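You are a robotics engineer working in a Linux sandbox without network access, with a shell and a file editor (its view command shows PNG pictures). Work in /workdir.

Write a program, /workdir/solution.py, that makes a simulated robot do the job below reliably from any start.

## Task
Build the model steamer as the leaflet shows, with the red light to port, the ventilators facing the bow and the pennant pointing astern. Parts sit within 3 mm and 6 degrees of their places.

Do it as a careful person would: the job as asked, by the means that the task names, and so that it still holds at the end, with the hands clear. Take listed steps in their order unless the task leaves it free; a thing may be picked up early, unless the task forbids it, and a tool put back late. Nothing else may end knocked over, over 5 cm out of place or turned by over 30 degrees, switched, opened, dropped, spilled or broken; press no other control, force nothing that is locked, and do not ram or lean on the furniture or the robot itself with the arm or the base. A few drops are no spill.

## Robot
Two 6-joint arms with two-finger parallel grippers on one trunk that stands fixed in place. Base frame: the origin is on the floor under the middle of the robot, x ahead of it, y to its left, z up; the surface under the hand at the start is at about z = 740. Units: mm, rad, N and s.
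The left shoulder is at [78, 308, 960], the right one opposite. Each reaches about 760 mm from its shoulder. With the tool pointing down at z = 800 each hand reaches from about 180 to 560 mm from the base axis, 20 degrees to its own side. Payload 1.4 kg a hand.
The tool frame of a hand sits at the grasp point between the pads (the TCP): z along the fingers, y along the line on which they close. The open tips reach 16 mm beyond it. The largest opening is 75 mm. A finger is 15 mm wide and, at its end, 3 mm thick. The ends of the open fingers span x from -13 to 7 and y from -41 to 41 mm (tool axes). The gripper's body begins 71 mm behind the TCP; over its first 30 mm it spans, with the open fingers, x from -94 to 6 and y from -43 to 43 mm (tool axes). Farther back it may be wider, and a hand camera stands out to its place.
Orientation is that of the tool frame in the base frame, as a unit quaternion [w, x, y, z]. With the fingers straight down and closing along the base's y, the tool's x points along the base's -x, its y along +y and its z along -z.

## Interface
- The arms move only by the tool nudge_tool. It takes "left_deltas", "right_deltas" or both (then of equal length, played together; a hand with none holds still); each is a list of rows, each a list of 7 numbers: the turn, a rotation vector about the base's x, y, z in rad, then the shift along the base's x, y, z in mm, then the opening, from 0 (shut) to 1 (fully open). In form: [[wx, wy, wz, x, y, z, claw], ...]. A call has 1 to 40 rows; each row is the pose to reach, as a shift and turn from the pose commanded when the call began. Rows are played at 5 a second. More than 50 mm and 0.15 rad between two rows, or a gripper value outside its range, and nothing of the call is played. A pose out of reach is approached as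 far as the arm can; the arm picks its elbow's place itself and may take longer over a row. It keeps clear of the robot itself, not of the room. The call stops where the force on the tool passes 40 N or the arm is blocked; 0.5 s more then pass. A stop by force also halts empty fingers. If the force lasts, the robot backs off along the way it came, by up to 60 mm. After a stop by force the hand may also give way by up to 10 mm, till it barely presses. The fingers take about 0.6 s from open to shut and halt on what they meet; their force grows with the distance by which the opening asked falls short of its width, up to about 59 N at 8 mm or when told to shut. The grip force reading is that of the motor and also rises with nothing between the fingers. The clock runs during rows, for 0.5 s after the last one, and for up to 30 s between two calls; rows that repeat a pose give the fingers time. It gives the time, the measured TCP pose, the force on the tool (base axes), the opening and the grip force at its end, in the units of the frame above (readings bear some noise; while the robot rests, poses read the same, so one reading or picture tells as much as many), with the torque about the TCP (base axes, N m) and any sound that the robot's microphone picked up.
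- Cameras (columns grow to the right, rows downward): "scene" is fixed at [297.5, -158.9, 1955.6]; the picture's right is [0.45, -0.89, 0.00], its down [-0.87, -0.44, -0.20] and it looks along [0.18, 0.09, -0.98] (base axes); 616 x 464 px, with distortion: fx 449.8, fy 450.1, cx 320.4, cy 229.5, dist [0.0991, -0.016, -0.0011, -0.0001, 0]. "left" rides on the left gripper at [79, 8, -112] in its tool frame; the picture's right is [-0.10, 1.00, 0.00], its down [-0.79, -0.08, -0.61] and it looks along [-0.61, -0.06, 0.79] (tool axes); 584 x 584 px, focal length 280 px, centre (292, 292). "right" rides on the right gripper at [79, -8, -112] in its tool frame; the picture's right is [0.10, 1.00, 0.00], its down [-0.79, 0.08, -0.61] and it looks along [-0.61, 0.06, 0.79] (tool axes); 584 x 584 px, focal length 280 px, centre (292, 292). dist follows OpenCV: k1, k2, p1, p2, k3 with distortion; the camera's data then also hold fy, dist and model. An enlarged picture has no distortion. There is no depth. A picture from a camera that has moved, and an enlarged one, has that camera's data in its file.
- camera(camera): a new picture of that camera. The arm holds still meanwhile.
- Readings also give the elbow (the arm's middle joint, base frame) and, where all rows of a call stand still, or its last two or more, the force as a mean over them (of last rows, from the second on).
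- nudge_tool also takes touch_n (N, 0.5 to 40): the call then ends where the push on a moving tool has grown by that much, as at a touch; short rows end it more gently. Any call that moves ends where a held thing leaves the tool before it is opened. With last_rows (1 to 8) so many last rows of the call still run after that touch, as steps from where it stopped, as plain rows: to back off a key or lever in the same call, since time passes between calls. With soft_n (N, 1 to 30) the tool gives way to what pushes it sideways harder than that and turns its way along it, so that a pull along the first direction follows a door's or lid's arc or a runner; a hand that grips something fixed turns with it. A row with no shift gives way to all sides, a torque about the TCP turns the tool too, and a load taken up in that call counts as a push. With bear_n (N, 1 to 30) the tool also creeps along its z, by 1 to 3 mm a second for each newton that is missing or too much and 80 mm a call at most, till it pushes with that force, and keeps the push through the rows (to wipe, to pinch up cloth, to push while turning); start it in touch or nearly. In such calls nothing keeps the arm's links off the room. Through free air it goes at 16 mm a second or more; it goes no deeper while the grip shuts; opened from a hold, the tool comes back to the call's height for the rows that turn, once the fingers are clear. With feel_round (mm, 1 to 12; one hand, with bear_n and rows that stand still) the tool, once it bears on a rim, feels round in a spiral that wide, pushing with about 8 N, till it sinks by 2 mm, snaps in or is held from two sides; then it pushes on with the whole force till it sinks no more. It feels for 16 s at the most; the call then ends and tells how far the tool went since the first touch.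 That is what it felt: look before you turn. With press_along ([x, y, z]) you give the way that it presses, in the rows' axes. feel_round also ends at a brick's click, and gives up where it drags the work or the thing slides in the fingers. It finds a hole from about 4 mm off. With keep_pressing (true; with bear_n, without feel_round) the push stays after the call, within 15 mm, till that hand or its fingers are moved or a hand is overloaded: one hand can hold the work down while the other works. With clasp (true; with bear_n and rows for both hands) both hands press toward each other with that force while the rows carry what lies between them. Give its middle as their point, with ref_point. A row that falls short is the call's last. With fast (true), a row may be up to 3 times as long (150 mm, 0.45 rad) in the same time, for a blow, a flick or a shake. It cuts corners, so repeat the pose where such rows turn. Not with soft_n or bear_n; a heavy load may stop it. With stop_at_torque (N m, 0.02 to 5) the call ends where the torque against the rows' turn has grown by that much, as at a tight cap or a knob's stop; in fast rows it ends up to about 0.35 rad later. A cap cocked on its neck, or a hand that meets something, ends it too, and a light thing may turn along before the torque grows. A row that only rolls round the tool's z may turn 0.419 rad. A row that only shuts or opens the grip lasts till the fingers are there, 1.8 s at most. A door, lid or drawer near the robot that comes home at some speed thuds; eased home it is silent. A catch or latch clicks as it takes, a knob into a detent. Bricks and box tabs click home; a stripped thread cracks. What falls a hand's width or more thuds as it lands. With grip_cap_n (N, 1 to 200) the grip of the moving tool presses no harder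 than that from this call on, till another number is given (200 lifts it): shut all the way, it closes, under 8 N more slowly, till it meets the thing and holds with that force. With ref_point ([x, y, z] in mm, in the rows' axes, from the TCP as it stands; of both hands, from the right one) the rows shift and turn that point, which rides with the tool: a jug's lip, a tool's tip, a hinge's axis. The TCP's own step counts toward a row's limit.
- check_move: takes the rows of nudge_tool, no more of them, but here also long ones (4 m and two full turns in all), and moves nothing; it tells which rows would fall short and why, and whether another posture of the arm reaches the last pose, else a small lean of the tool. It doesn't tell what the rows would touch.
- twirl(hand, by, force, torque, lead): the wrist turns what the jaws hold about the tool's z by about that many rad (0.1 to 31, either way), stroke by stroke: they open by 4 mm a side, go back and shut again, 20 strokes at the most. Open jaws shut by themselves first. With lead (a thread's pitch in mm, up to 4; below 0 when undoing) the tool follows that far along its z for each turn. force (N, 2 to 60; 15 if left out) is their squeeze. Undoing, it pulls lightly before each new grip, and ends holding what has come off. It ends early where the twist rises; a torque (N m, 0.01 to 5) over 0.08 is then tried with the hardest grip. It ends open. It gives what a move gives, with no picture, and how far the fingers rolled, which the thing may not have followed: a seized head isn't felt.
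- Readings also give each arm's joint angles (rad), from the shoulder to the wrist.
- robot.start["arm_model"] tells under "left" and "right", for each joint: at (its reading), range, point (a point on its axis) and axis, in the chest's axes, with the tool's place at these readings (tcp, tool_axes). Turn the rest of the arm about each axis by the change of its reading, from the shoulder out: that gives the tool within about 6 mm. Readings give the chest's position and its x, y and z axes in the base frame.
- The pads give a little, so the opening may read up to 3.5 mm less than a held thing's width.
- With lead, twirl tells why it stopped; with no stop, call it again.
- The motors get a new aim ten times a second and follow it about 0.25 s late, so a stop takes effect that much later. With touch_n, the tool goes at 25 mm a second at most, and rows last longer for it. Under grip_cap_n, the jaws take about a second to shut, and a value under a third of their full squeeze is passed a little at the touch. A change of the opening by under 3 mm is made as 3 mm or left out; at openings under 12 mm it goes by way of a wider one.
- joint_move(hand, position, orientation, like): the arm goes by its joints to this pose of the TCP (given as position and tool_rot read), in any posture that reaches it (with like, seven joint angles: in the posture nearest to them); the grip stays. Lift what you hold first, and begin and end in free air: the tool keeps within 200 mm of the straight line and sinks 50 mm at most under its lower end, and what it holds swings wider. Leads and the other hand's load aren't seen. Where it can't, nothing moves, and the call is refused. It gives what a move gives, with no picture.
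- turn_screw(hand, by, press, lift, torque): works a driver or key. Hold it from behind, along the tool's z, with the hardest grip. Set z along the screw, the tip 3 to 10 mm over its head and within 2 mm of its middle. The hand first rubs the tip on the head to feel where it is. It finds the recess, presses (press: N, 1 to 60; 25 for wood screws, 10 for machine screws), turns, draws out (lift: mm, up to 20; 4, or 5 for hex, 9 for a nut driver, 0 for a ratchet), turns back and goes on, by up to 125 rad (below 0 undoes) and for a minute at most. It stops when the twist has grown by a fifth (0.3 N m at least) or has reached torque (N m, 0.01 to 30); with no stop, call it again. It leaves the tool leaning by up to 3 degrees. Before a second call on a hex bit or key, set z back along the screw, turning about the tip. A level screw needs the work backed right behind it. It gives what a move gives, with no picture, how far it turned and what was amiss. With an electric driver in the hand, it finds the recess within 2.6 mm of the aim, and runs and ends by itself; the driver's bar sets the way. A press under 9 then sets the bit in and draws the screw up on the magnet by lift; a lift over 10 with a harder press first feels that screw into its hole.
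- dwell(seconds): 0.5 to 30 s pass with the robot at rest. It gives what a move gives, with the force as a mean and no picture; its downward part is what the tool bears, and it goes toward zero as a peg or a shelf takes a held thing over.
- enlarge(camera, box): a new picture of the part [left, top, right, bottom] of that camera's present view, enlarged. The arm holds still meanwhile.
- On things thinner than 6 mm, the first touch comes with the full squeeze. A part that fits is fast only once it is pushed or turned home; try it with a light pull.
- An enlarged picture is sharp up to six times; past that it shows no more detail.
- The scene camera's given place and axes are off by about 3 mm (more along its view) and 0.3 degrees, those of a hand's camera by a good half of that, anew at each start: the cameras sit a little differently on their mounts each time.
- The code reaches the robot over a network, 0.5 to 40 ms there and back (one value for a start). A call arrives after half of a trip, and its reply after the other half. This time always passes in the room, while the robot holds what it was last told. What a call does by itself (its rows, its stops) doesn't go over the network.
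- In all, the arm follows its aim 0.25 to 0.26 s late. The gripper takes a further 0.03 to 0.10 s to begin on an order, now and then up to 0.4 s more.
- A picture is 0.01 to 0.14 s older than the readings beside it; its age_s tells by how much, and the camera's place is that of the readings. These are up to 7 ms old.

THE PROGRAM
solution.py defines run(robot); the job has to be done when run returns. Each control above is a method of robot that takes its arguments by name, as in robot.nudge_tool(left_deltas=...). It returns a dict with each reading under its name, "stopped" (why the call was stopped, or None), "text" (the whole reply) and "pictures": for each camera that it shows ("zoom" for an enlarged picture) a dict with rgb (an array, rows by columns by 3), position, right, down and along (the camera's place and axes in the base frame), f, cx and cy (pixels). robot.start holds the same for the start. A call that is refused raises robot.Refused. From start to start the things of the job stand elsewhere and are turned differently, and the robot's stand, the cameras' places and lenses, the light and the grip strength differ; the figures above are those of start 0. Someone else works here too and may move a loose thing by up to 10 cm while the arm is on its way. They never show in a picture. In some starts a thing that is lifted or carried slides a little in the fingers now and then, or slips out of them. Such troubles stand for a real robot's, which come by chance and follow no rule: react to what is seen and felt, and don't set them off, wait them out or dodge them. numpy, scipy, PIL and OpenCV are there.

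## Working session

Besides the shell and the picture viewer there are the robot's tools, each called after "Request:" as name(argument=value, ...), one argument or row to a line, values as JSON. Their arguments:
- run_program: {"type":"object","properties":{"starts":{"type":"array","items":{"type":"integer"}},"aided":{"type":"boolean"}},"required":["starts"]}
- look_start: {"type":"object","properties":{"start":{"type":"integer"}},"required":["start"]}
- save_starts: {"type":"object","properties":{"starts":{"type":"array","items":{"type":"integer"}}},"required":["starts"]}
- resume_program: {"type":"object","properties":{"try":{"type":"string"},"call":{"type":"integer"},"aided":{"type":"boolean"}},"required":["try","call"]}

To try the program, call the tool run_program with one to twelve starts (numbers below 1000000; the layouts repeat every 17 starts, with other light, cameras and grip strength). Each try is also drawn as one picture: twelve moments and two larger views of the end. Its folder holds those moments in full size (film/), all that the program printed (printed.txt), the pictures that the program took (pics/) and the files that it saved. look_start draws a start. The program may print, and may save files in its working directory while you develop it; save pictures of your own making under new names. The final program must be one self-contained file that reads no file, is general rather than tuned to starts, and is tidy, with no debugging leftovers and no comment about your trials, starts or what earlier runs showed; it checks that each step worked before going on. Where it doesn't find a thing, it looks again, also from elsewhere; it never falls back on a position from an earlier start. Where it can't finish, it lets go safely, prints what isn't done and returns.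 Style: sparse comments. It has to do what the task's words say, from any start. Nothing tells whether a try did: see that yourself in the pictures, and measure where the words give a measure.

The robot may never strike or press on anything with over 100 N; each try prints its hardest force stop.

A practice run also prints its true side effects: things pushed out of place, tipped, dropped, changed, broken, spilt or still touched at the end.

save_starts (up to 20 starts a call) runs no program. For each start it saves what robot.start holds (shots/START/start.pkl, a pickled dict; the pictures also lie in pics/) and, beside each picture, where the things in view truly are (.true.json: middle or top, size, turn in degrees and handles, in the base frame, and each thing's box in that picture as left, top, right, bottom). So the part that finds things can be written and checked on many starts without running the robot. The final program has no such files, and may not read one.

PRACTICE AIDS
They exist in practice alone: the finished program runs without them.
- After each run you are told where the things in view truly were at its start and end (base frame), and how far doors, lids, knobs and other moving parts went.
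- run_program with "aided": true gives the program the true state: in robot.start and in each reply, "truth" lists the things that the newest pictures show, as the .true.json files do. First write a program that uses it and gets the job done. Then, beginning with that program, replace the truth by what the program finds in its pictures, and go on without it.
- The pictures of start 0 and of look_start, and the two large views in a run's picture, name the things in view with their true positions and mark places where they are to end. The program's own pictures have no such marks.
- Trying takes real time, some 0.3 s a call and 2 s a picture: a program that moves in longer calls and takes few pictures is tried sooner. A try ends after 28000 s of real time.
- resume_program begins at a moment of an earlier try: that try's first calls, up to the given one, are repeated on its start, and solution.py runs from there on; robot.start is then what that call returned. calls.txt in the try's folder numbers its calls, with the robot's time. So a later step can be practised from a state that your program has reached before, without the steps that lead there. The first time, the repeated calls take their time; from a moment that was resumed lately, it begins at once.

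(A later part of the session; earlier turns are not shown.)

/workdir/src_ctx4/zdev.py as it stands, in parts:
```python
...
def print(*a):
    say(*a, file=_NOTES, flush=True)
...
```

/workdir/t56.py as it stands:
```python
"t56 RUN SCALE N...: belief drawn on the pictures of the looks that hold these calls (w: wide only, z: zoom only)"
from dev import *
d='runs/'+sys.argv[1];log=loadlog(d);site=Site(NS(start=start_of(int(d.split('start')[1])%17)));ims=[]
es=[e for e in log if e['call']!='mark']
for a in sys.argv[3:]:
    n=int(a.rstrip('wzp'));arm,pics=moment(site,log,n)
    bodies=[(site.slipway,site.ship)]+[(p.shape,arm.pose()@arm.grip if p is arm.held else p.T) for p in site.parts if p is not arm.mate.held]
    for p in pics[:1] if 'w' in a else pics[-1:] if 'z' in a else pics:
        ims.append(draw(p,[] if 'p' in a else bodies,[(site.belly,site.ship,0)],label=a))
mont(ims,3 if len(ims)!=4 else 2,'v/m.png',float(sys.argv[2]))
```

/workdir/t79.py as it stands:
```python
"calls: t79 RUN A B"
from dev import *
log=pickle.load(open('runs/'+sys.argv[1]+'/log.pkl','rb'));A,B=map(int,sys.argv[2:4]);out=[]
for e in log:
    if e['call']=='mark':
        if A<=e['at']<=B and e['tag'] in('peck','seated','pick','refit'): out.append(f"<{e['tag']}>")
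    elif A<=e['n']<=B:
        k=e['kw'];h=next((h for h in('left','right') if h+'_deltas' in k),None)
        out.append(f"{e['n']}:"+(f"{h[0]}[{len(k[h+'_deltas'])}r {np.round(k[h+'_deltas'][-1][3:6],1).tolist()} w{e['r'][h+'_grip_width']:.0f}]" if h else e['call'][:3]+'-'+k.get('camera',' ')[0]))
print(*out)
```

```bash
cd /workdir; cat > t89.py <<'E'
"true place of seated parts over time: t89 RUN NAME.."
import pickle,numpy as np,sys,math
log=pickle.load(open('runs/'+sys.argv[1]+'/log.pkl','rb'))
last={}
for e in log:
    if e['call']=='mark' or 'truth' not in e['r']: continue
    for t in e['r']['truth']:
        if t['name'] in sys.argv[2:]:
            v=(tuple(t['centre']),t['yaw'],t['tilt'])
            if last.get(t['name'],(0,0))[0]!=v: print(last.get(t['name'],(0,0))[1],'-',e['n'],t['name'],*v)
            last[t['name']]=(v,e['n'])
E
python3 t89.py 023_start51 'long saloon' | tail -20; python3 t79.py 023_start51 480 560; python3 - <<'E'
import pickle
log=pickle.load(open('/workdir/runs/023_start51/log.pkl','rb'))
print({t['name'] for e in log if e['call']!='mark' and 'truth' in e['r'] for t in e['r']['truth']})
E
```

```text
0 - 1 long saloon (384.0, 247.0, 764.0) 47.0 0
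51 - 52 long saloon (385.0, 246.0, 764.0) 48.0 0
52 - 53 long saloon (383.0, 241.0, 773.0) 48.0 6
55 - 56 long saloon (577.0, -82.0, 900.0) 89.0 3
60 - 61 long saloon (578.0, -76.0, 894.0) 90.0 3
64 - 65 long saloon (580.0, -74.0, 893.0) 90.0 3
65 - 66 long saloon (580.0, -75.0, 876.0) 90.0 2
66 - 67 long saloon (578.0, -75.0, 873.0) 90.0 3
67 - 68 long saloon (579.0, -75.0, 872.0) 90.0 3
68 - 69 long saloon (580.0, -75.0, 872.0) 90.0 2
72 - 73 long saloon (580.0, -75.0, 849.0) 90.0 0
1102 - 1103 long saloon (570.0, -76.0, 849.0) 94.0 0
1105 - 1106 long saloon (573.0, -76.0, 849.0) 93.0 0
1200 - 1201 long saloon (574.0, -76.0, 849.0) 93.0 0
1293 - 1294 long saloon (574.0, -76.0, 849.0) 92.0 0
1320 - 1321 long saloon (574.0, -76.0, 849.0) 93.0 0
1354 - 1355 long saloon (573.0, -76.0, 849.0) 93.0 0
480:enl-l <seated> 481:r[18r [-123.2, -167.6, 158.1] w75] 482:l[18r [-79.4, -443.6, -238.2] w60] 483:cam-l 484:enl-l <refit> 485:l[7r [1.4, -13.8, -14.4] w60] 486:l[4r [0.2, -0.8, -0.3] w60] 487:l[9r [3.2, -15.7, -17.1] w60] 488:l[4r [0.3, -0.8, -0.4] w60] 489:l[1r [0.0, 0.0, 0.0] w45] <pick> 490:l[9r [1.2, -0.5, 25.7] w45] 491:cam-l 492:enl-l 493:l[18r [215.7, 104.0, 87.2] w45] 494:cam-l 495:enl-l 496:cam-r 497:enl-r 498:l[7r [0.0, -0.9, -12.8] w45] 499:cam-l 500:enl-l 501:enl-r 502:l[4r [2.0, -0.9, 0.0] w45] 503:l[20r [-2.2, 0.5, -16.4] w45] <peck> 504:l[5r [3.0, -1.8, 15.5] w45] 505:l[4r [-0.4, 2.0, 3.1] w45] 506:l[4r [-0.5, -0.3, -1.4] w45] 507:l[18r [-1.5, 1.3, -12.7] w45] <peck> 508:l[6r [1.8, -3.2, 15.2] w45] 509:l[4r [-0.2, 0.9, 1.3] w45] 510:l[19r [-1.9, 0.9, -14.9] w45] <peck> 511:cam-l 512:enl-l 513:enl-r 514:l[1r [0.0, 0.0, 0.0] w59] 515:l[13r [-1.6, 30.5, 33.5] w59] 516:cam-l 517:enl-l 518:enl-r <seated> 519:l[15r [-141.3, 342.3, 147.4] w75] 520:r[21r [-64.0, 493.9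, -241.0] w48] 521:cam-r 522:enl-r <refit> 523:r[6r [-4.2, 11.5, -17.8] w48] 524:r[9r [-5.4, 12.2, -20.5] w48] 525:r[1r [0.0, 0.0, 0.0] w34] <pick> 526:r[9r [-0.9, 0.1, 24.1] w9] 527:r[3r [0.0, 0.0, 0.0] w0] 528:joi-  529:r[24r [-8.6, -580.5, 214.1] w75] 530:r[10r [-167.4, -75.0, 32.3] w75] 531:l[17r [-108.5, -309.2, -81.2] w75] 532:cam-l 533:enl-l 534:enl-l 535:l[17r [108.6, 309.2, 80.7] w75] 536:r[30r [177.2, 644.7, -218.6] w58] 537:cam-r 538:enl-r <refit> 539:r[6r [-3.0, 6.8, -20.7] w58] 540:r[4r [0.3, 0.5, 2.4] w58] 541:r[6r [-0.8, 5.6, -22.7] w58] 542:r[4r [-0.6, -0.7, -2.2] w58] 543:r[1r [0.0, 0.0, 0.0] w46] <pick> 544:r[9r [-0.1, 0.2, 25.3] w46] 545:cam-r 546:enl-r 547:r[26r [223.2, -285.6, 80.0] w45] 548:cam-r 549:enl-r 550:cam-l 551:enl-l 552:r[5r [1.7, -0.7, -9.6] w45] 553:cam-r 554:enl-r 555:enl-l 556:r[4r [2.3, -0.2, -2.6] w45] 557:r[4r [-0.5, 0.3, -0.6] w45] 558:r[19r [-2.4, -0.3, -13.9] w45] <peck> 559:r[5r [3.5, 0.8, 14.8] w45] 560:r[4r [-1.6, 0.2, 1.7] w45]
{'funnel', 'green side light', 'cowl ventilator', 'brass binnacle', 'long saloon', 'lifeboat', 'foremast', 'red side light', 'hatch cover', 'stern cabin', 'capstan', 'wheelhouse', 'boat deck'}
```

```bash
cd /workdir; python3 t79.py 023_start51 1070 1112; echo; grep -n "n 1[01][0-9][0-9] \|TROUBLE\|STOP" runs/023_start51/notes.txt | cut -c1-150 | head -30; python3 - <<'E'
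import pickle,numpy as np
np.set_printoptions(suppress=True,precision=1,linewidth=160)
log=pickle.load(open('/workdir/runs/023_start51/log.pkl','rb'))
for e in log:
    if e['call']=='nudge_tool' and 1096<=e['n']<=1107:
        r=e['r'];h='right' if 'right_deltas' in e['kw'] else 'left'
        print(e['n'],h,r[h+'_position'],r[h+'_ft_force'],r[h+'_grip_width'],r.get('stopped'),r.get('sound'))
E
```

```text
1070:cam-l 1071:enl-l 1072:enl-r 1073:l[5r [1.0, -1.3, 0.1] w5] 1074:l[4r [0.3, 0.1, 0.6] w5] 1075:l[4r [-0.7, -0.6, -1.6] w5] 1076:l[20r [-2.1, 0.7, -15.3] w5] <peck> 1077:l[24r [1.0, 2.3, -14.8] w5] 1078:l[16r [0.1, 0.4, -1.0] w5] 1079:l[16r [-0.0, -0.1, -0.0] w5] 1080:cam-l 1081:enl-l 1082:enl-r 1083:l[1r [0.0, 0.0, 0.0] w15] 1084:l[13r [-44.1, 5.7, 12.3] w15] 1085:l[24r [39.7, 0.3, 90.7] w15] 1086:cam-l 1087:enl-l <refit> 1088:enl-l 1089:enl-r <seated> 1090:l[17r [-31.9, -4.8, -80.2] w12] 1091:cam-l 1092:enl-l <refit> 1093:enl-l 1094:enl-r <seated> 1095:l[7r [2.9, 15.1, 1.8] w12] 1096:cam-l 1097:enl-l <refit> 1098:enl-l 1099:enl-r <seated> 1100:l[9r [17.1, -6.5, -9.8] w12] 1101:l[9r [18.4, -10.9, -12.0] w12] 1102:l[1r [0.0, 0.0, 0.0] w5] <pick> 1103:l[13r [-0.8, 0.2, 46.0] w5] 1104:cam-l 1105:enl-l 1106:l[8r [5.9, -5.7, 5.9] w5] 1107:cam-l 1108:enl-l 1109:enl-r 1110:l[9r [-17.9, 2.1, -17.3] w5] 1111:cam-l 1112:enl-l

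92:   STOP 526 nudge_tool stopped in row 9 (right hand): the held thing left the tool; the commanded pose is now the measured one
93:TROUBLE 526 the arm stopped short: stopped in row 9 (right hand): the held thing left the tool; the commanded pose is now the measured one
147:TROUBLE 827 the flagstaff does not go home
167:TROUBLE 944 the flagstaff does not go home
183:STEP 17 n 1012 pick flagstaff l w6 t60>60 ln0 e116/113 fr4/4 c17
187:STEP 17 n 1017 pick flagstaff l w6 t41>42 ln0 e63/81 fr20/12 c31 ->[-208.    0.   63.]t0
191:STEP 17 n 1022 pick flagstaff l w6 t79>78 ln0 e127/127 fr4/4 c22
194:STEP 17 n 1034 hold flagstaff l w6 t78>78 ln-3 e127/127 fr8/8 c9
195:STEP 17 n 1043 hold flagstaff l w6 t78>78 ln-0 e128/128 fr8/8 c7
197:STEP 17 n 1047 hold flagstaff l w6 t78>78 ln-0 e127/127 fr8/8 c7
200:TROUBLE 1062 the flagstaff cannot be made out in the fingers
201:STEP 17 n 1064 hold flagstaff l w6 t78>78 ln-3 e128/128 fr8/8 c9
207:STEP 17 n 1089 pick flagstaff l w6 t60>60 ln0 e115/113 fr4/4 c17
211:STEP 17 n 1094 pick flagstaff l w6 t60>60 ln0 e115/113 fr4/4 c17
215:STEP 17 n 1105 hold flagstaff l w6 t60>60 ln-3 e114/114 fr8/8 c7
219:TROUBLE 1123 the flagstaff cannot be made out in the fingers
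220:STEP 17 n 1125 hold flagstaff l w6 t61>61 ln-4 e120/120 fr8/8 c7
227:STEP 17 n 1148 pick flagstaff l w6 t60>60 ln0 e119/116 fr4/4 c17
231:STEP 17 n 1161 hold flagstaff l w6 t62>62 ln0 e118/118 fr4/4 c8
242:TROUBLE 1212 the flagstaff does not go home
247:TROUBLE 1247 the flagstaff cannot be made out in the fingers
1100 left [545.9, 141.8, 874.1] [-0.1, 0.3, -0.7] 11.9 None None
1101 left [564.9, 131.4, 862.5] [-1.0, 0.3, -1.0] 11.9 None None
1102 left [565.1, 131.5, 862.5] [-2.1, 1.5, 0.0] 4.7 None None
1103 left [544.4, 132.1, 866.0] [3.3, -1.3, -7.6] 5.0 None None
1106 left [566.4, 125.7, 905.9] [-4.5, 2.5, -1.5] 5.0 None None
```

```bash
cd /workdir; python3 t56.py 023_start67 0.75 353 357 391 591z 612z 676z
```

```text
(no output)
```

View /workdir/v/m.png

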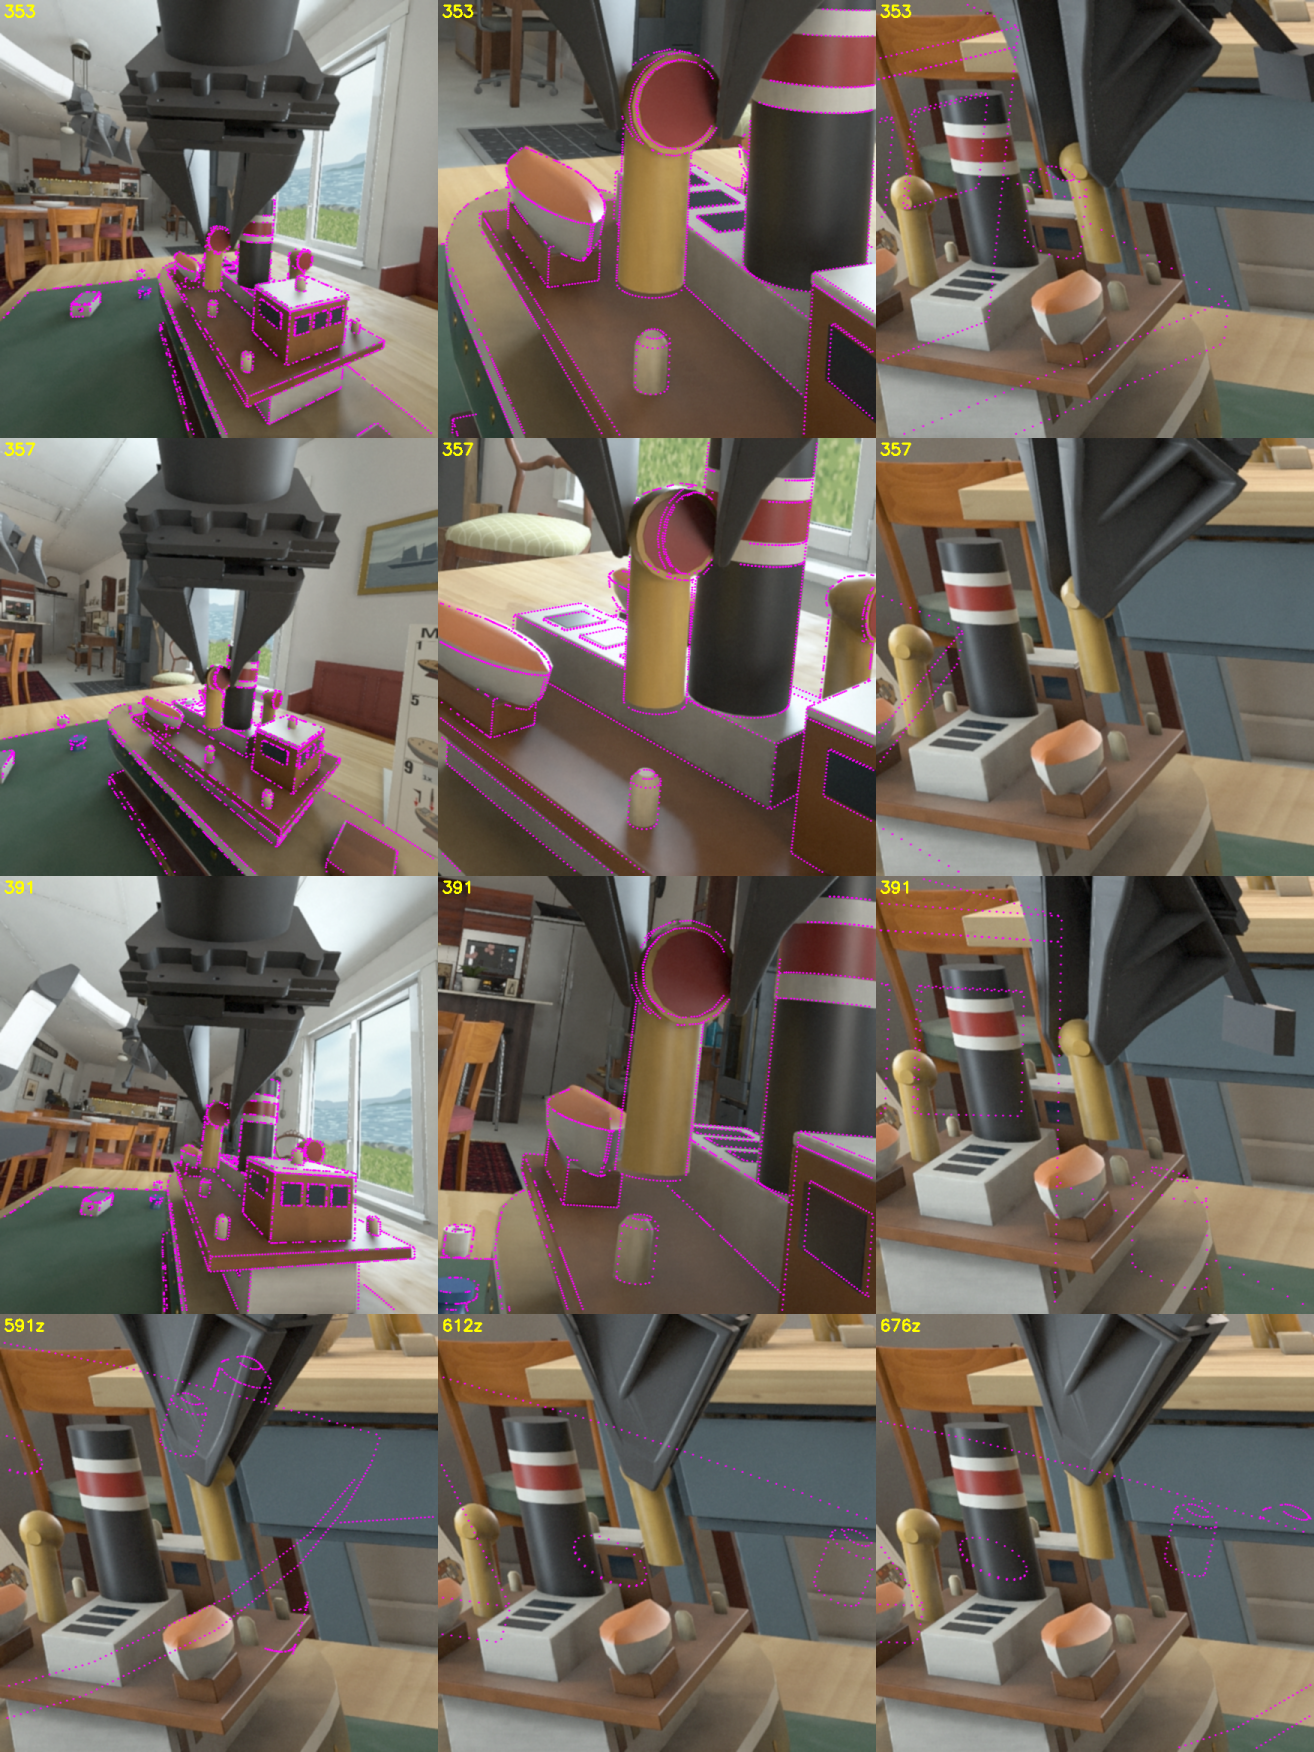

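```bash
cd /workdir; cat > t90.py <<'E'
"marks: t90 RUN A B [tags]"
import pickle,numpy as np,sys
np.set_printoptions(suppress=True,precision=1,linewidth=160)
log=pickle.load(open('runs/'+sys.argv[1]+'/log.pkl','rb'));A,B=map(int,sys.argv[2:4]);tags=sys.argv[4:]
for e in log:
    if e['call']=='mark' and A<=e['at']<=B and (not tags or e['tag'] in tags):
        t=e['tag'];s=f"{e['at']} {t} "
        if 'support' in e: s+=f"{e['support']:.2f} {e.get('count','')} "
        if t in('carrier','aside'): s+=e.get('hand','')[:1]+str(np.r_[e['x'][:3]*57.3,e['x'][3:]])+(' overruled' if e.get('overruled') else '')
        if t=='held': s+=f"{e['x']} odds {e['odds']} first {e['first']:.2f}"
        if t=='orient': s+=f"sur {e['surprise']:.0f} {e['good']}"
        if t=='truth': s+=f"{e['what']} {e['d']} {e['dy']:.0f}"
        if t=='refit': s+=f"{e['name']} {e['sure']} "+' '.join(f'{a:.2f}/{b}' for a,b,c in e['fits'])
        print(s)
E
python3 t90.py 023_start67 535 600; cat src/d_see.py
```

```text
535 pick 
538 held 0.91 180 [ 0.1 -0.5 -0.   0.1 -0.2  0.3] odds 0 first 0.91
541 orient 0.67 2461 sur 3 True
541 carrier 0.73 426 r[ 0.   0.2 -0.1 -0.1 -0.   0.1]
542 carrier 0.20 336 l[ 0.3  0.   0.4 -0.5  0.1 -0.2]
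542 aside 0.64 74 [-0.   1.3  0.7 -2.4 -0.1  0.6]
542 held 0.80 145 [ 0.1 -0.  -0.   0.   0.   0. ] odds 0 first 0.80
545 orient 0.65 2394 sur 1 True
545 carrier 0.70 387 r[-0.   0.2 -0.  -0.   0.   0. ]
546 carrier 0.18 334 l[ 0.  -0.2  0.1 -0.6  0.4 -0.3]
546 aside 0.68 78 [-0.8  1.5  6.4 -1.8 -0.7  0.2]
546 held 0.81 162 [ 0.4 -2.5  0.5 -0.3  0.   0.6] odds 3 first 0.71
551 truth hover [-0.7  2.6 -0.1] -6
552 peck 
555 orient 0.63 2338 sur 1 True
555 carrier 0.69 330 r[-0.1  0.2 -0.1  0.1  0.   0. ]
556 carrier 0.20 330 l[ 0.1 -0.2  0.2 -0.7  0.2 -0.2]
556 aside 0.61 73 [ 1.4  3.9 -9.4 -2.4  1.1  0.1]
556 held 0.79 166 [ 3.3 -3.2  5.8  0.1  0.   0.5] odds 3 first 0.66
560 orient 0.61 2497 sur 1 True
560 carrier 0.69 407 r[-0.   0.2 -0.   0.1 -0.2  0. ]
561 carrier 0.19 333 l[ 0.2 -0.2  0.3 -0.7  0.2 -0.2]
561 aside 0.48 72 [-0.1  0.7 -1.3 -1.3 -0.2  0.1]
561 held 0.80 143 [-2.9 -1.9 -5.4 -0.8 -0.   0. ] odds 3 first 0.57
564 orient 0.65 2504 sur 1 True
564 carrier 0.72 416 r[ 0.   0.2  0.  -0.1 -0.   0.1]
565 carrier 0.19 335 l[ 0.2 -0.2  0.2 -0.5  0.2 -0.3]
565 aside 0.60 73 [-0.1  2.4  7.6 -1.5 -0.2  0.3]
565 held 0.84 146 [-1.  -0.6 -1.3 -0.4  0.   0.2] odds 0 first 0.84
568 orient 0.64 2402 sur 1 True
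568 carrier 0.70 405 r[-0.   0.2  0.  -0.  -0.1  0.1]
569 carrier 0.21 329 l[ 0.2 -0.1  0.2 -0.6  0.2 -0.2]
569 aside 0.51 69 [ 0.1 -0.7 -1.9 -0.4  0.1 -0. ]
569 held 0.60 163 [ 2.2  0.1  3.  -0.2 -0.   0.3] odds 0 first 0.60
572 orient 0.65 2452 sur 1 True
572 carrier 0.72 421 r[ 0.   0.2  0.1 -0.  -0.1  0.1]
573 carrier 0.21 336 l[ 0.1 -0.5  0.1 -0.7  0.5 -0.3]
573 aside 0.57 70 [-0.4  2.   2.8 -1.5 -0.3  0.1]
573 held 0.79 164 [-0.9 -3.3 -1.4  0.1  0.   0.1] odds 3 first 0.65
576 orient 0.65 2448 sur 1 True
576 carrier 0.71 409 r[-0.   0.2 -0.  -0.   0.   0.1]
577 carrier 0.19 335 l[ 0.3 -0.3  0.3 -0.5  0.2 -0.3]
577 aside 0.49 73 [ 0.1  2.  -0.7 -1.5  0.   0.1] overruled
577 held 0.73 168 [ 1.9 -1.7  2.9 -0.2  0.1  0.4] odds 3 first 0.68
580 orient 0.66 2400 sur 1 True
580 carrier 0.72 423 r[ 0.   0.2  0.  -0.  -0.   0.1]
581 carrier 0.19 335 l[ 0.2 -0.2  0.3 -0.6  0.2 -0.3]
581 aside 0.66 73 [-0.2  1.5  2.  -1.6 -0.1  0.3] overruled
581 held 0.78 147 [-0.3 -0.1 -0.4 -0.7  0.   0.6] odds 0 first 0.78
584 orient 0.64 2340 sur 0 True
584 carrier 0.70 362 r[-0.   0.2 -0.   0.  -0.   0. ]
585 carrier 0.20 337 l[ 0.1 -0.6  0.2 -0.7  0.4 -0.4]
585 aside 0.60 70 [-1.4  2.3 12.8 -2.1 -0.8  0.1] overruled
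585 held 0.82 154 [ 1.9 -3.5  2.7  0.1  0.   0.9] odds 3 first 0.65
589 orient 0.63 2456 sur 2 True
589 carrier 0.72 393 r[ 0.   0.1  0.  -0.  -0.1  0.1]
590 carrier 0.21 329 l[ 0.2  0.   0.3 -0.5  0.1 -0.2]
590 aside 0.47 72 [ 0.5  2.4 -1.7 -1.8  0.4 -0.1] overruled
590 held 0.74 146 [ 2.  -2.5  3.6 -0.3 -0.   0.2] odds 3 first 0.57
593 orient 0.63 2420 sur 1 True
593 carrier 0.72 412 r[ 0.   0.2  0.  -0.  -0.   0.1]
594 carrier 0.20 335 l[ 0.2 -0.4  0.2 -0.6  0.3 -0.4]
594 aside 0.60 73 [ 0.1  1.1  0.8 -1.4  0.2  0.1] overruled
594 held 0.63 158 [ 0.3  0.4  0.3 -0.6  0.   0.4] odds 0 first 0.63
597 orient 0.62 2284 sur 1 True
597 carrier 0.70 331 r[ 0.   0.2  0.1  0.1 -0.1  0. ]
598 carrier 0.21 332 l[ 0.1 -0.3  0.2 -0.6  0.3 -0.3]
598 aside 0.69 68 [ 1.   2.5  1.3 -2.1  0.6  0.2]
598 held 0.78 176 [ 3.1 -3.8  4.2 -0.3  0.   0.4] odds 3 first 0.60

# ---------------------------------------------------------------- fitting shapes to pictures


def camera_pose(data):
    u, _, v = np.linalg.svd(np.array([data['right'], data['down'], data['along']], float).T)
    return pose(data['position'], u @ v)


class Picture:
    """One picture; T is where its camera is believed to be."""

    def __init__(self, data):
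        self.T = camera_pose(data)
        self.f, self.c = float(data['f']), np.array([data['cx'], data['cy']], float) - 0.5
        rgb = np.ascontiguousarray(data['rgb'][..., :3])
        if np.any(data.get('dist', 0)):
            K = np.array([[self.f, 0, self.c[0]], [0, data.get('fy', self.f), self.c[1]], [0, 0, 1]])
            plain = K.copy()
            plain[1, 1] = self.f
            rgb = cv2.undistort(rgb, K, np.array(data['dist'], float), None, plain)
        self.rgb = cv2.GaussianBlur(rgb.astype(np.uint8), (0, 0), 0.7)
        self.size = np.array(rgb.shape[1::-1])
        self.blurs, self.hand = {1: self.rgb}, []

    def blurred(self, stride):
        if stride not in self.blurs:
            self.blurs[stride] = cv2.GaussianBlur(self.rgb, (0, 0), 0.7 * stride)
        return self.blurs[stride]

    def fingers(self):
        """The hands in a hand camera's picture, as bodies."""
        return [(shape, self.T @ T, margin) for shape, T, margin in self.hand]

    def project(self, P):
        Q = (np.asarray(P, float) - self.T[:3, 3]) @ self.T[:3, :3]
        depth = np.maximum(Q[..., 2:], 1e-3)
        return Q[..., :2] / depth * self.f + self.c, depth[..., 0]

    def inside(self, uv, border=3):
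        return ((uv >= border) & (uv <= self.size - 1 - border)).all(-1)

    def rays(self, uv):
        uv = np.asarray(uv, float)
        return np.concatenate([(uv - self.c) / self.f, np.ones(uv.shape[:-1] + (1,))], -1) @ self.T[:3, :3].T

    def on_level(self, uv, z):
        d = self.rays(uv)
        return self.T[:3, 3] + d * (z - self.T[2, 3]) / np.minimum(d[..., 2:], -1e-6)

    def sample(self, uv, image=None):
        uv = np.asarray(uv, np.float32)
        flat = uv.reshape(len(uv), -1, 2)
        image = self.rgb if image is None else image
        out = cv2.remap(image, flat[..., 0], flat[..., 1], cv2.INTER_LINEAR, borderMode=cv2.BORDER_REPLICATE)
        return out.reshape(uv.shape[:-1] + image.shape[2:]).astype(np.float32)


def unhidden(eye, P, bodies):
    """Bodies are (shape, pose, margin)."""
    seen = np.ones(len(P), bool)
    for shape, T, margin in bodies:
        i = np.flatnonzero(seen)
        if len(i):
            back = inv(T)
            seen[i] = ~shape.hides(apply(back, eye), apply(back, P[i]), margin)
    return seen


def outline(pic, shape, T, blockers=(), spacing=3.0, most=500):
    """The shape's edge samples that show in a picture: index, point, pixel, normal in the picture, depth."""
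    eye = pic.T[:3, 3]
    sight = apply(inv(T), eye) - shape.edge
    reach = norm(sight, axis=1)
    a, b = (sight * shape.n1).sum(1) / reach, (sight * shape.n2).sum(1) / reach
    i = np.flatnonzero(((a > 0) != (b > 0)) | (shape.crease & (np.minimum(a, b) > 0.1)))
    P = apply(T, shape.edge[i])
    uv, depth = pic.project(P)
    run = pic.project(P + 0.1 * shape.along[i] @ T[:3, :3].T)[0] - uv
    scale = norm(run, axis=1) + 1e-9
    keep = pic.inside(uv) & (depth > 30)
    wanted = scale * 10 * shape.length[i] / spacing
    wanted *= min(1.0, most / max(np.minimum(wanted, 1)[keep].sum(), 1))
    keep = np.flatnonzero(keep & (i / len(shape.edge) < wanted))
    keep = keep[unhidden(eye, P[keep], [(shape, T, 0.0), *pic.fingers(), *blockers])]
    normal = run[keep][:, ::-1] * (1, -1) / scale[keep, None]
    return i[keep], P[keep], uv[keep], normal, depth[keep]


def find_edges(pic, uv, normal, reach, stride):
    """How far along each normal the likeliest edge lies, and how clear it is (0 to 1)."""
    r = int(math.ceil(reach)) + 2
    steps = np.arange(-r, r + 1.0)
    normal, side = normal * stride, normal[:, ::-1] * (stride, -stride)
    grid = (uv[:, None, None] + steps[:, None, None] * normal[:, None, None]
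            + np.array([-1.5, 0, 1.5])[:, None] * side[:, None, None])
    line = pic.sample(grid, pic.blurred(stride)).mean(2)
    level = (line[:, 2:] + line[:, :-2]).mean(2) / 2
    slope = norm(line[:, 2:] - line[:, :-2], axis=2) / np.sqrt(level + 30)
    left, mid, right = slope[:, :-2], slope[:, 1:-1], slope[:, 2:]
    clear = np.clip((mid - 0.35) / 1.3, 0, 1) * ((mid >= left) & (mid > right))
    k = (clear * mid ** 0.3 * np.exp(-0.5 * (steps[2:-2] / (0.6 * reach)) ** 2)).argmax(1)
    n = np.arange(len(uv))
    left, mid, right = left[n, k], mid[n, k], right[n, k]
    between = np.clip(0.5 * (left - right) / np.minimum(left - 2 * mid + right, -1e-6), -1, 1)
    return (steps[2:-2][k] + between) * stride, clear[n, k]


def edge_gradient(pic, uv, normal, depth):
    """Pixels along the normal for each mm that a point moves."""
    g = np.c_[normal * pic.f, -(normal * (uv - pic.c)).sum(1)] / depth[:, None]
    return g @ pic.T[:3, :3].T


ONE_PART = dict(most=250, finest=0.6, trust=600.0)


class Fit:
    def __init__(self, move, info, support, count):
        self.move, self.info, self.support, self.count = move, info, support, count


def align(pics, bodies, pivot, prior, blockers=(), reach=3.0, start=None, most=400, finest=0.0, trust=3000.0):
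    """The common motion about a pivot that lays the bodies' (shape, pose) edges on those of the pictures.

    Edges are sought within reach (mm) at first, then ever closer. Together they weigh no more than trust (1/mm^2).
    """
    x = np.zeros(6) if start is None else np.array(start, float)
    info, support, count = np.zeros((6, 6)), 0.0, 0
    scales = [pic.f / norm(pivot - pic.T[:3, 3]) for pic in pics]
    finest = max(finest, 2 / max(scales), 0.3)
    reach = max(reach, finest)
    for reach in [*np.geomspace(reach, finest, 1 + math.ceil(math.log(reach / finest, 1.6))), finest]:
        move = twist(x, pivot)
        moved = [(shape, move @ T, 0.0) for shape, T in bodies]
        rows = []
        for pic, scale in zip(pics, scales):
            stride = 2 ** max(0, math.ceil(math.log2(reach * scale / 9)))
            pixels = max(2.0, reach * scale / stride)
            for k, (shape, T, _) in enumerate(moved):
                _, P, uv, normal, depth = outline(pic, shape, T, [*moved[:k], *moved[k + 1:], *blockers], most=most)
                if len(P):
                    off, clear = find_edges(pic, uv, normal, pixels, stride)
                    g = edge_gradient(pic, uv, normal, depth)
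                    noise = np.hypot((0.15 + 0.12 * pixels) * stride, 0.06 * pic.f / depth)
                    rows.append(np.c_[np.cross(P - pivot - x[3:], g), g, off, clear, noise])
        if not rows:
            return Fit(move, info, 0.0, 0)
        rows = np.vstack(rows)
        J, off, clear, noise = rows[:, :6], rows[:, 6], rows[:, 7], rows[:, 8]
        step = np.zeros(6)
        for width in (4.0, 3.0, 2.0, 1.5, 1.5):
            w = 0.25 * clear / noise ** 2 / (1 + ((off - J @ step) / (width * noise)) ** 2) ** 2
            w *= min(1.0, trust / (w @ (J[:, 3:] ** 2).sum(1) + 1e-9))
            info = J.T @ (J * w[:, None])
            step = np.linalg.solve(info + prior, J.T @ (w * off) - prior @ x)
        x = np.r_[rotvec(rotmat(step[:3]) @ rotmat(x[:3])), x[3:] + step[3:]]
        support = float((clear * np.exp(-0.5 * ((off - J @ step) / (1.5 * noise)) ** 2)).mean())
        count = len(off)
    return Fit(twist(x, pivot), info, support, count)


def spread(turn, shift, R=np.eye(3)):
    """The weight of a belief with these deviations (degrees, mm) along the axes R."""
    W = np.zeros((6, 6))
    W[:3, :3] = R @ np.diag(1 / (np.broadcast_to(turn, 3) * DEG) ** 2) @ R.T
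    W[3:, 3:] = R @ np.diag(1 / np.broadcast_to(shift, 3).astype(float) ** 2) @ R.T
    return W


def edge_maps(pic, slack):
    """For eight directions of the normal: how much of such an edge lies within slack pixels."""
    gx, gy = (cv2.Sobel(pic.rgb, cv2.CV_32F, *d, scale=0.25) for d in ((1, 0), (0, 1)))
    xx, yy, xy = (gx * gx).sum(2), (gy * gy).sum(2), (gx * gy).sum(2)
    clear = np.clip((np.sqrt((xx + yy) / (pic.rgb.mean(2, np.float32) + 30)) - 0.5) / 1.8, 0, 1)
    angle = np.arctan2(2 * xy, xx - yy)
    disc = cv2.getStructuringElement(cv2.MORPH_ELLIPSE, (slack | 1, slack | 1))
    maps = []
    for k in range(8):
        m = clear * np.clip((np.cos(angle - k * math.pi / 4) - 0.55) / 0.35, 0, 1)
        m = cv2.GaussianBlur(cv2.dilate(m, disc), (0, 0), 0.4 * slack)
        maps.append(m - 0.6 * cv2.blur(m, (10 * slack + 1,) * 2))
    return np.array(maps)


def direction_bins(normal):
    return np.round(np.arctan2(normal[:, 1], normal[:, 0]) / (math.pi / 8)).astype(int) % 8


def best_moves(pic, bodies, pivot, blockers, moves, apart, slack=5, keep=4):
    """Of these motions about a pivot, those that match the picture best and shift the outline that many pixels apart."""
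    found = [outline(pic, s, T, [*[(*b, 0.0) for b in bodies if b[1] is not T], *blockers], 6.0, 200) for s, T in bodies]
    P, bins = np.vstack([f[1] for f in found]), direction_bins(np.vstack([f[3] for f in found]))
    if len(P) < 20:
        return [np.zeros(6)]

    def pixels(some):
        return pic.project((P - pivot) @ Rotation.from_rotvec(some[:, :3]).as_matrix().transpose(0, 2, 1) + pivot + some[:, None, 3:])[0]
    maps, scores, best = edge_maps(pic, slack), [], []
    for uv in map(pixels, np.array_split(moves, len(moves) // 250 + 1)):
        u, v = np.clip(uv + 0.5, 0, pic.size - 1).astype(int).transpose(2, 0, 1)
        scores.append((maps[bins, v, u] * pic.inside(uv)).sum(1))
    ranked = moves[np.argsort(-np.concatenate(scores))[:300]]
    for x, uv in zip(ranked, pixels(ranked)):
        if len(best) < keep and all(norm(uv - other, axis=1).max() > apart for _, other in best):
            best.append((x, uv))
    return [x for x, _ in best]
```

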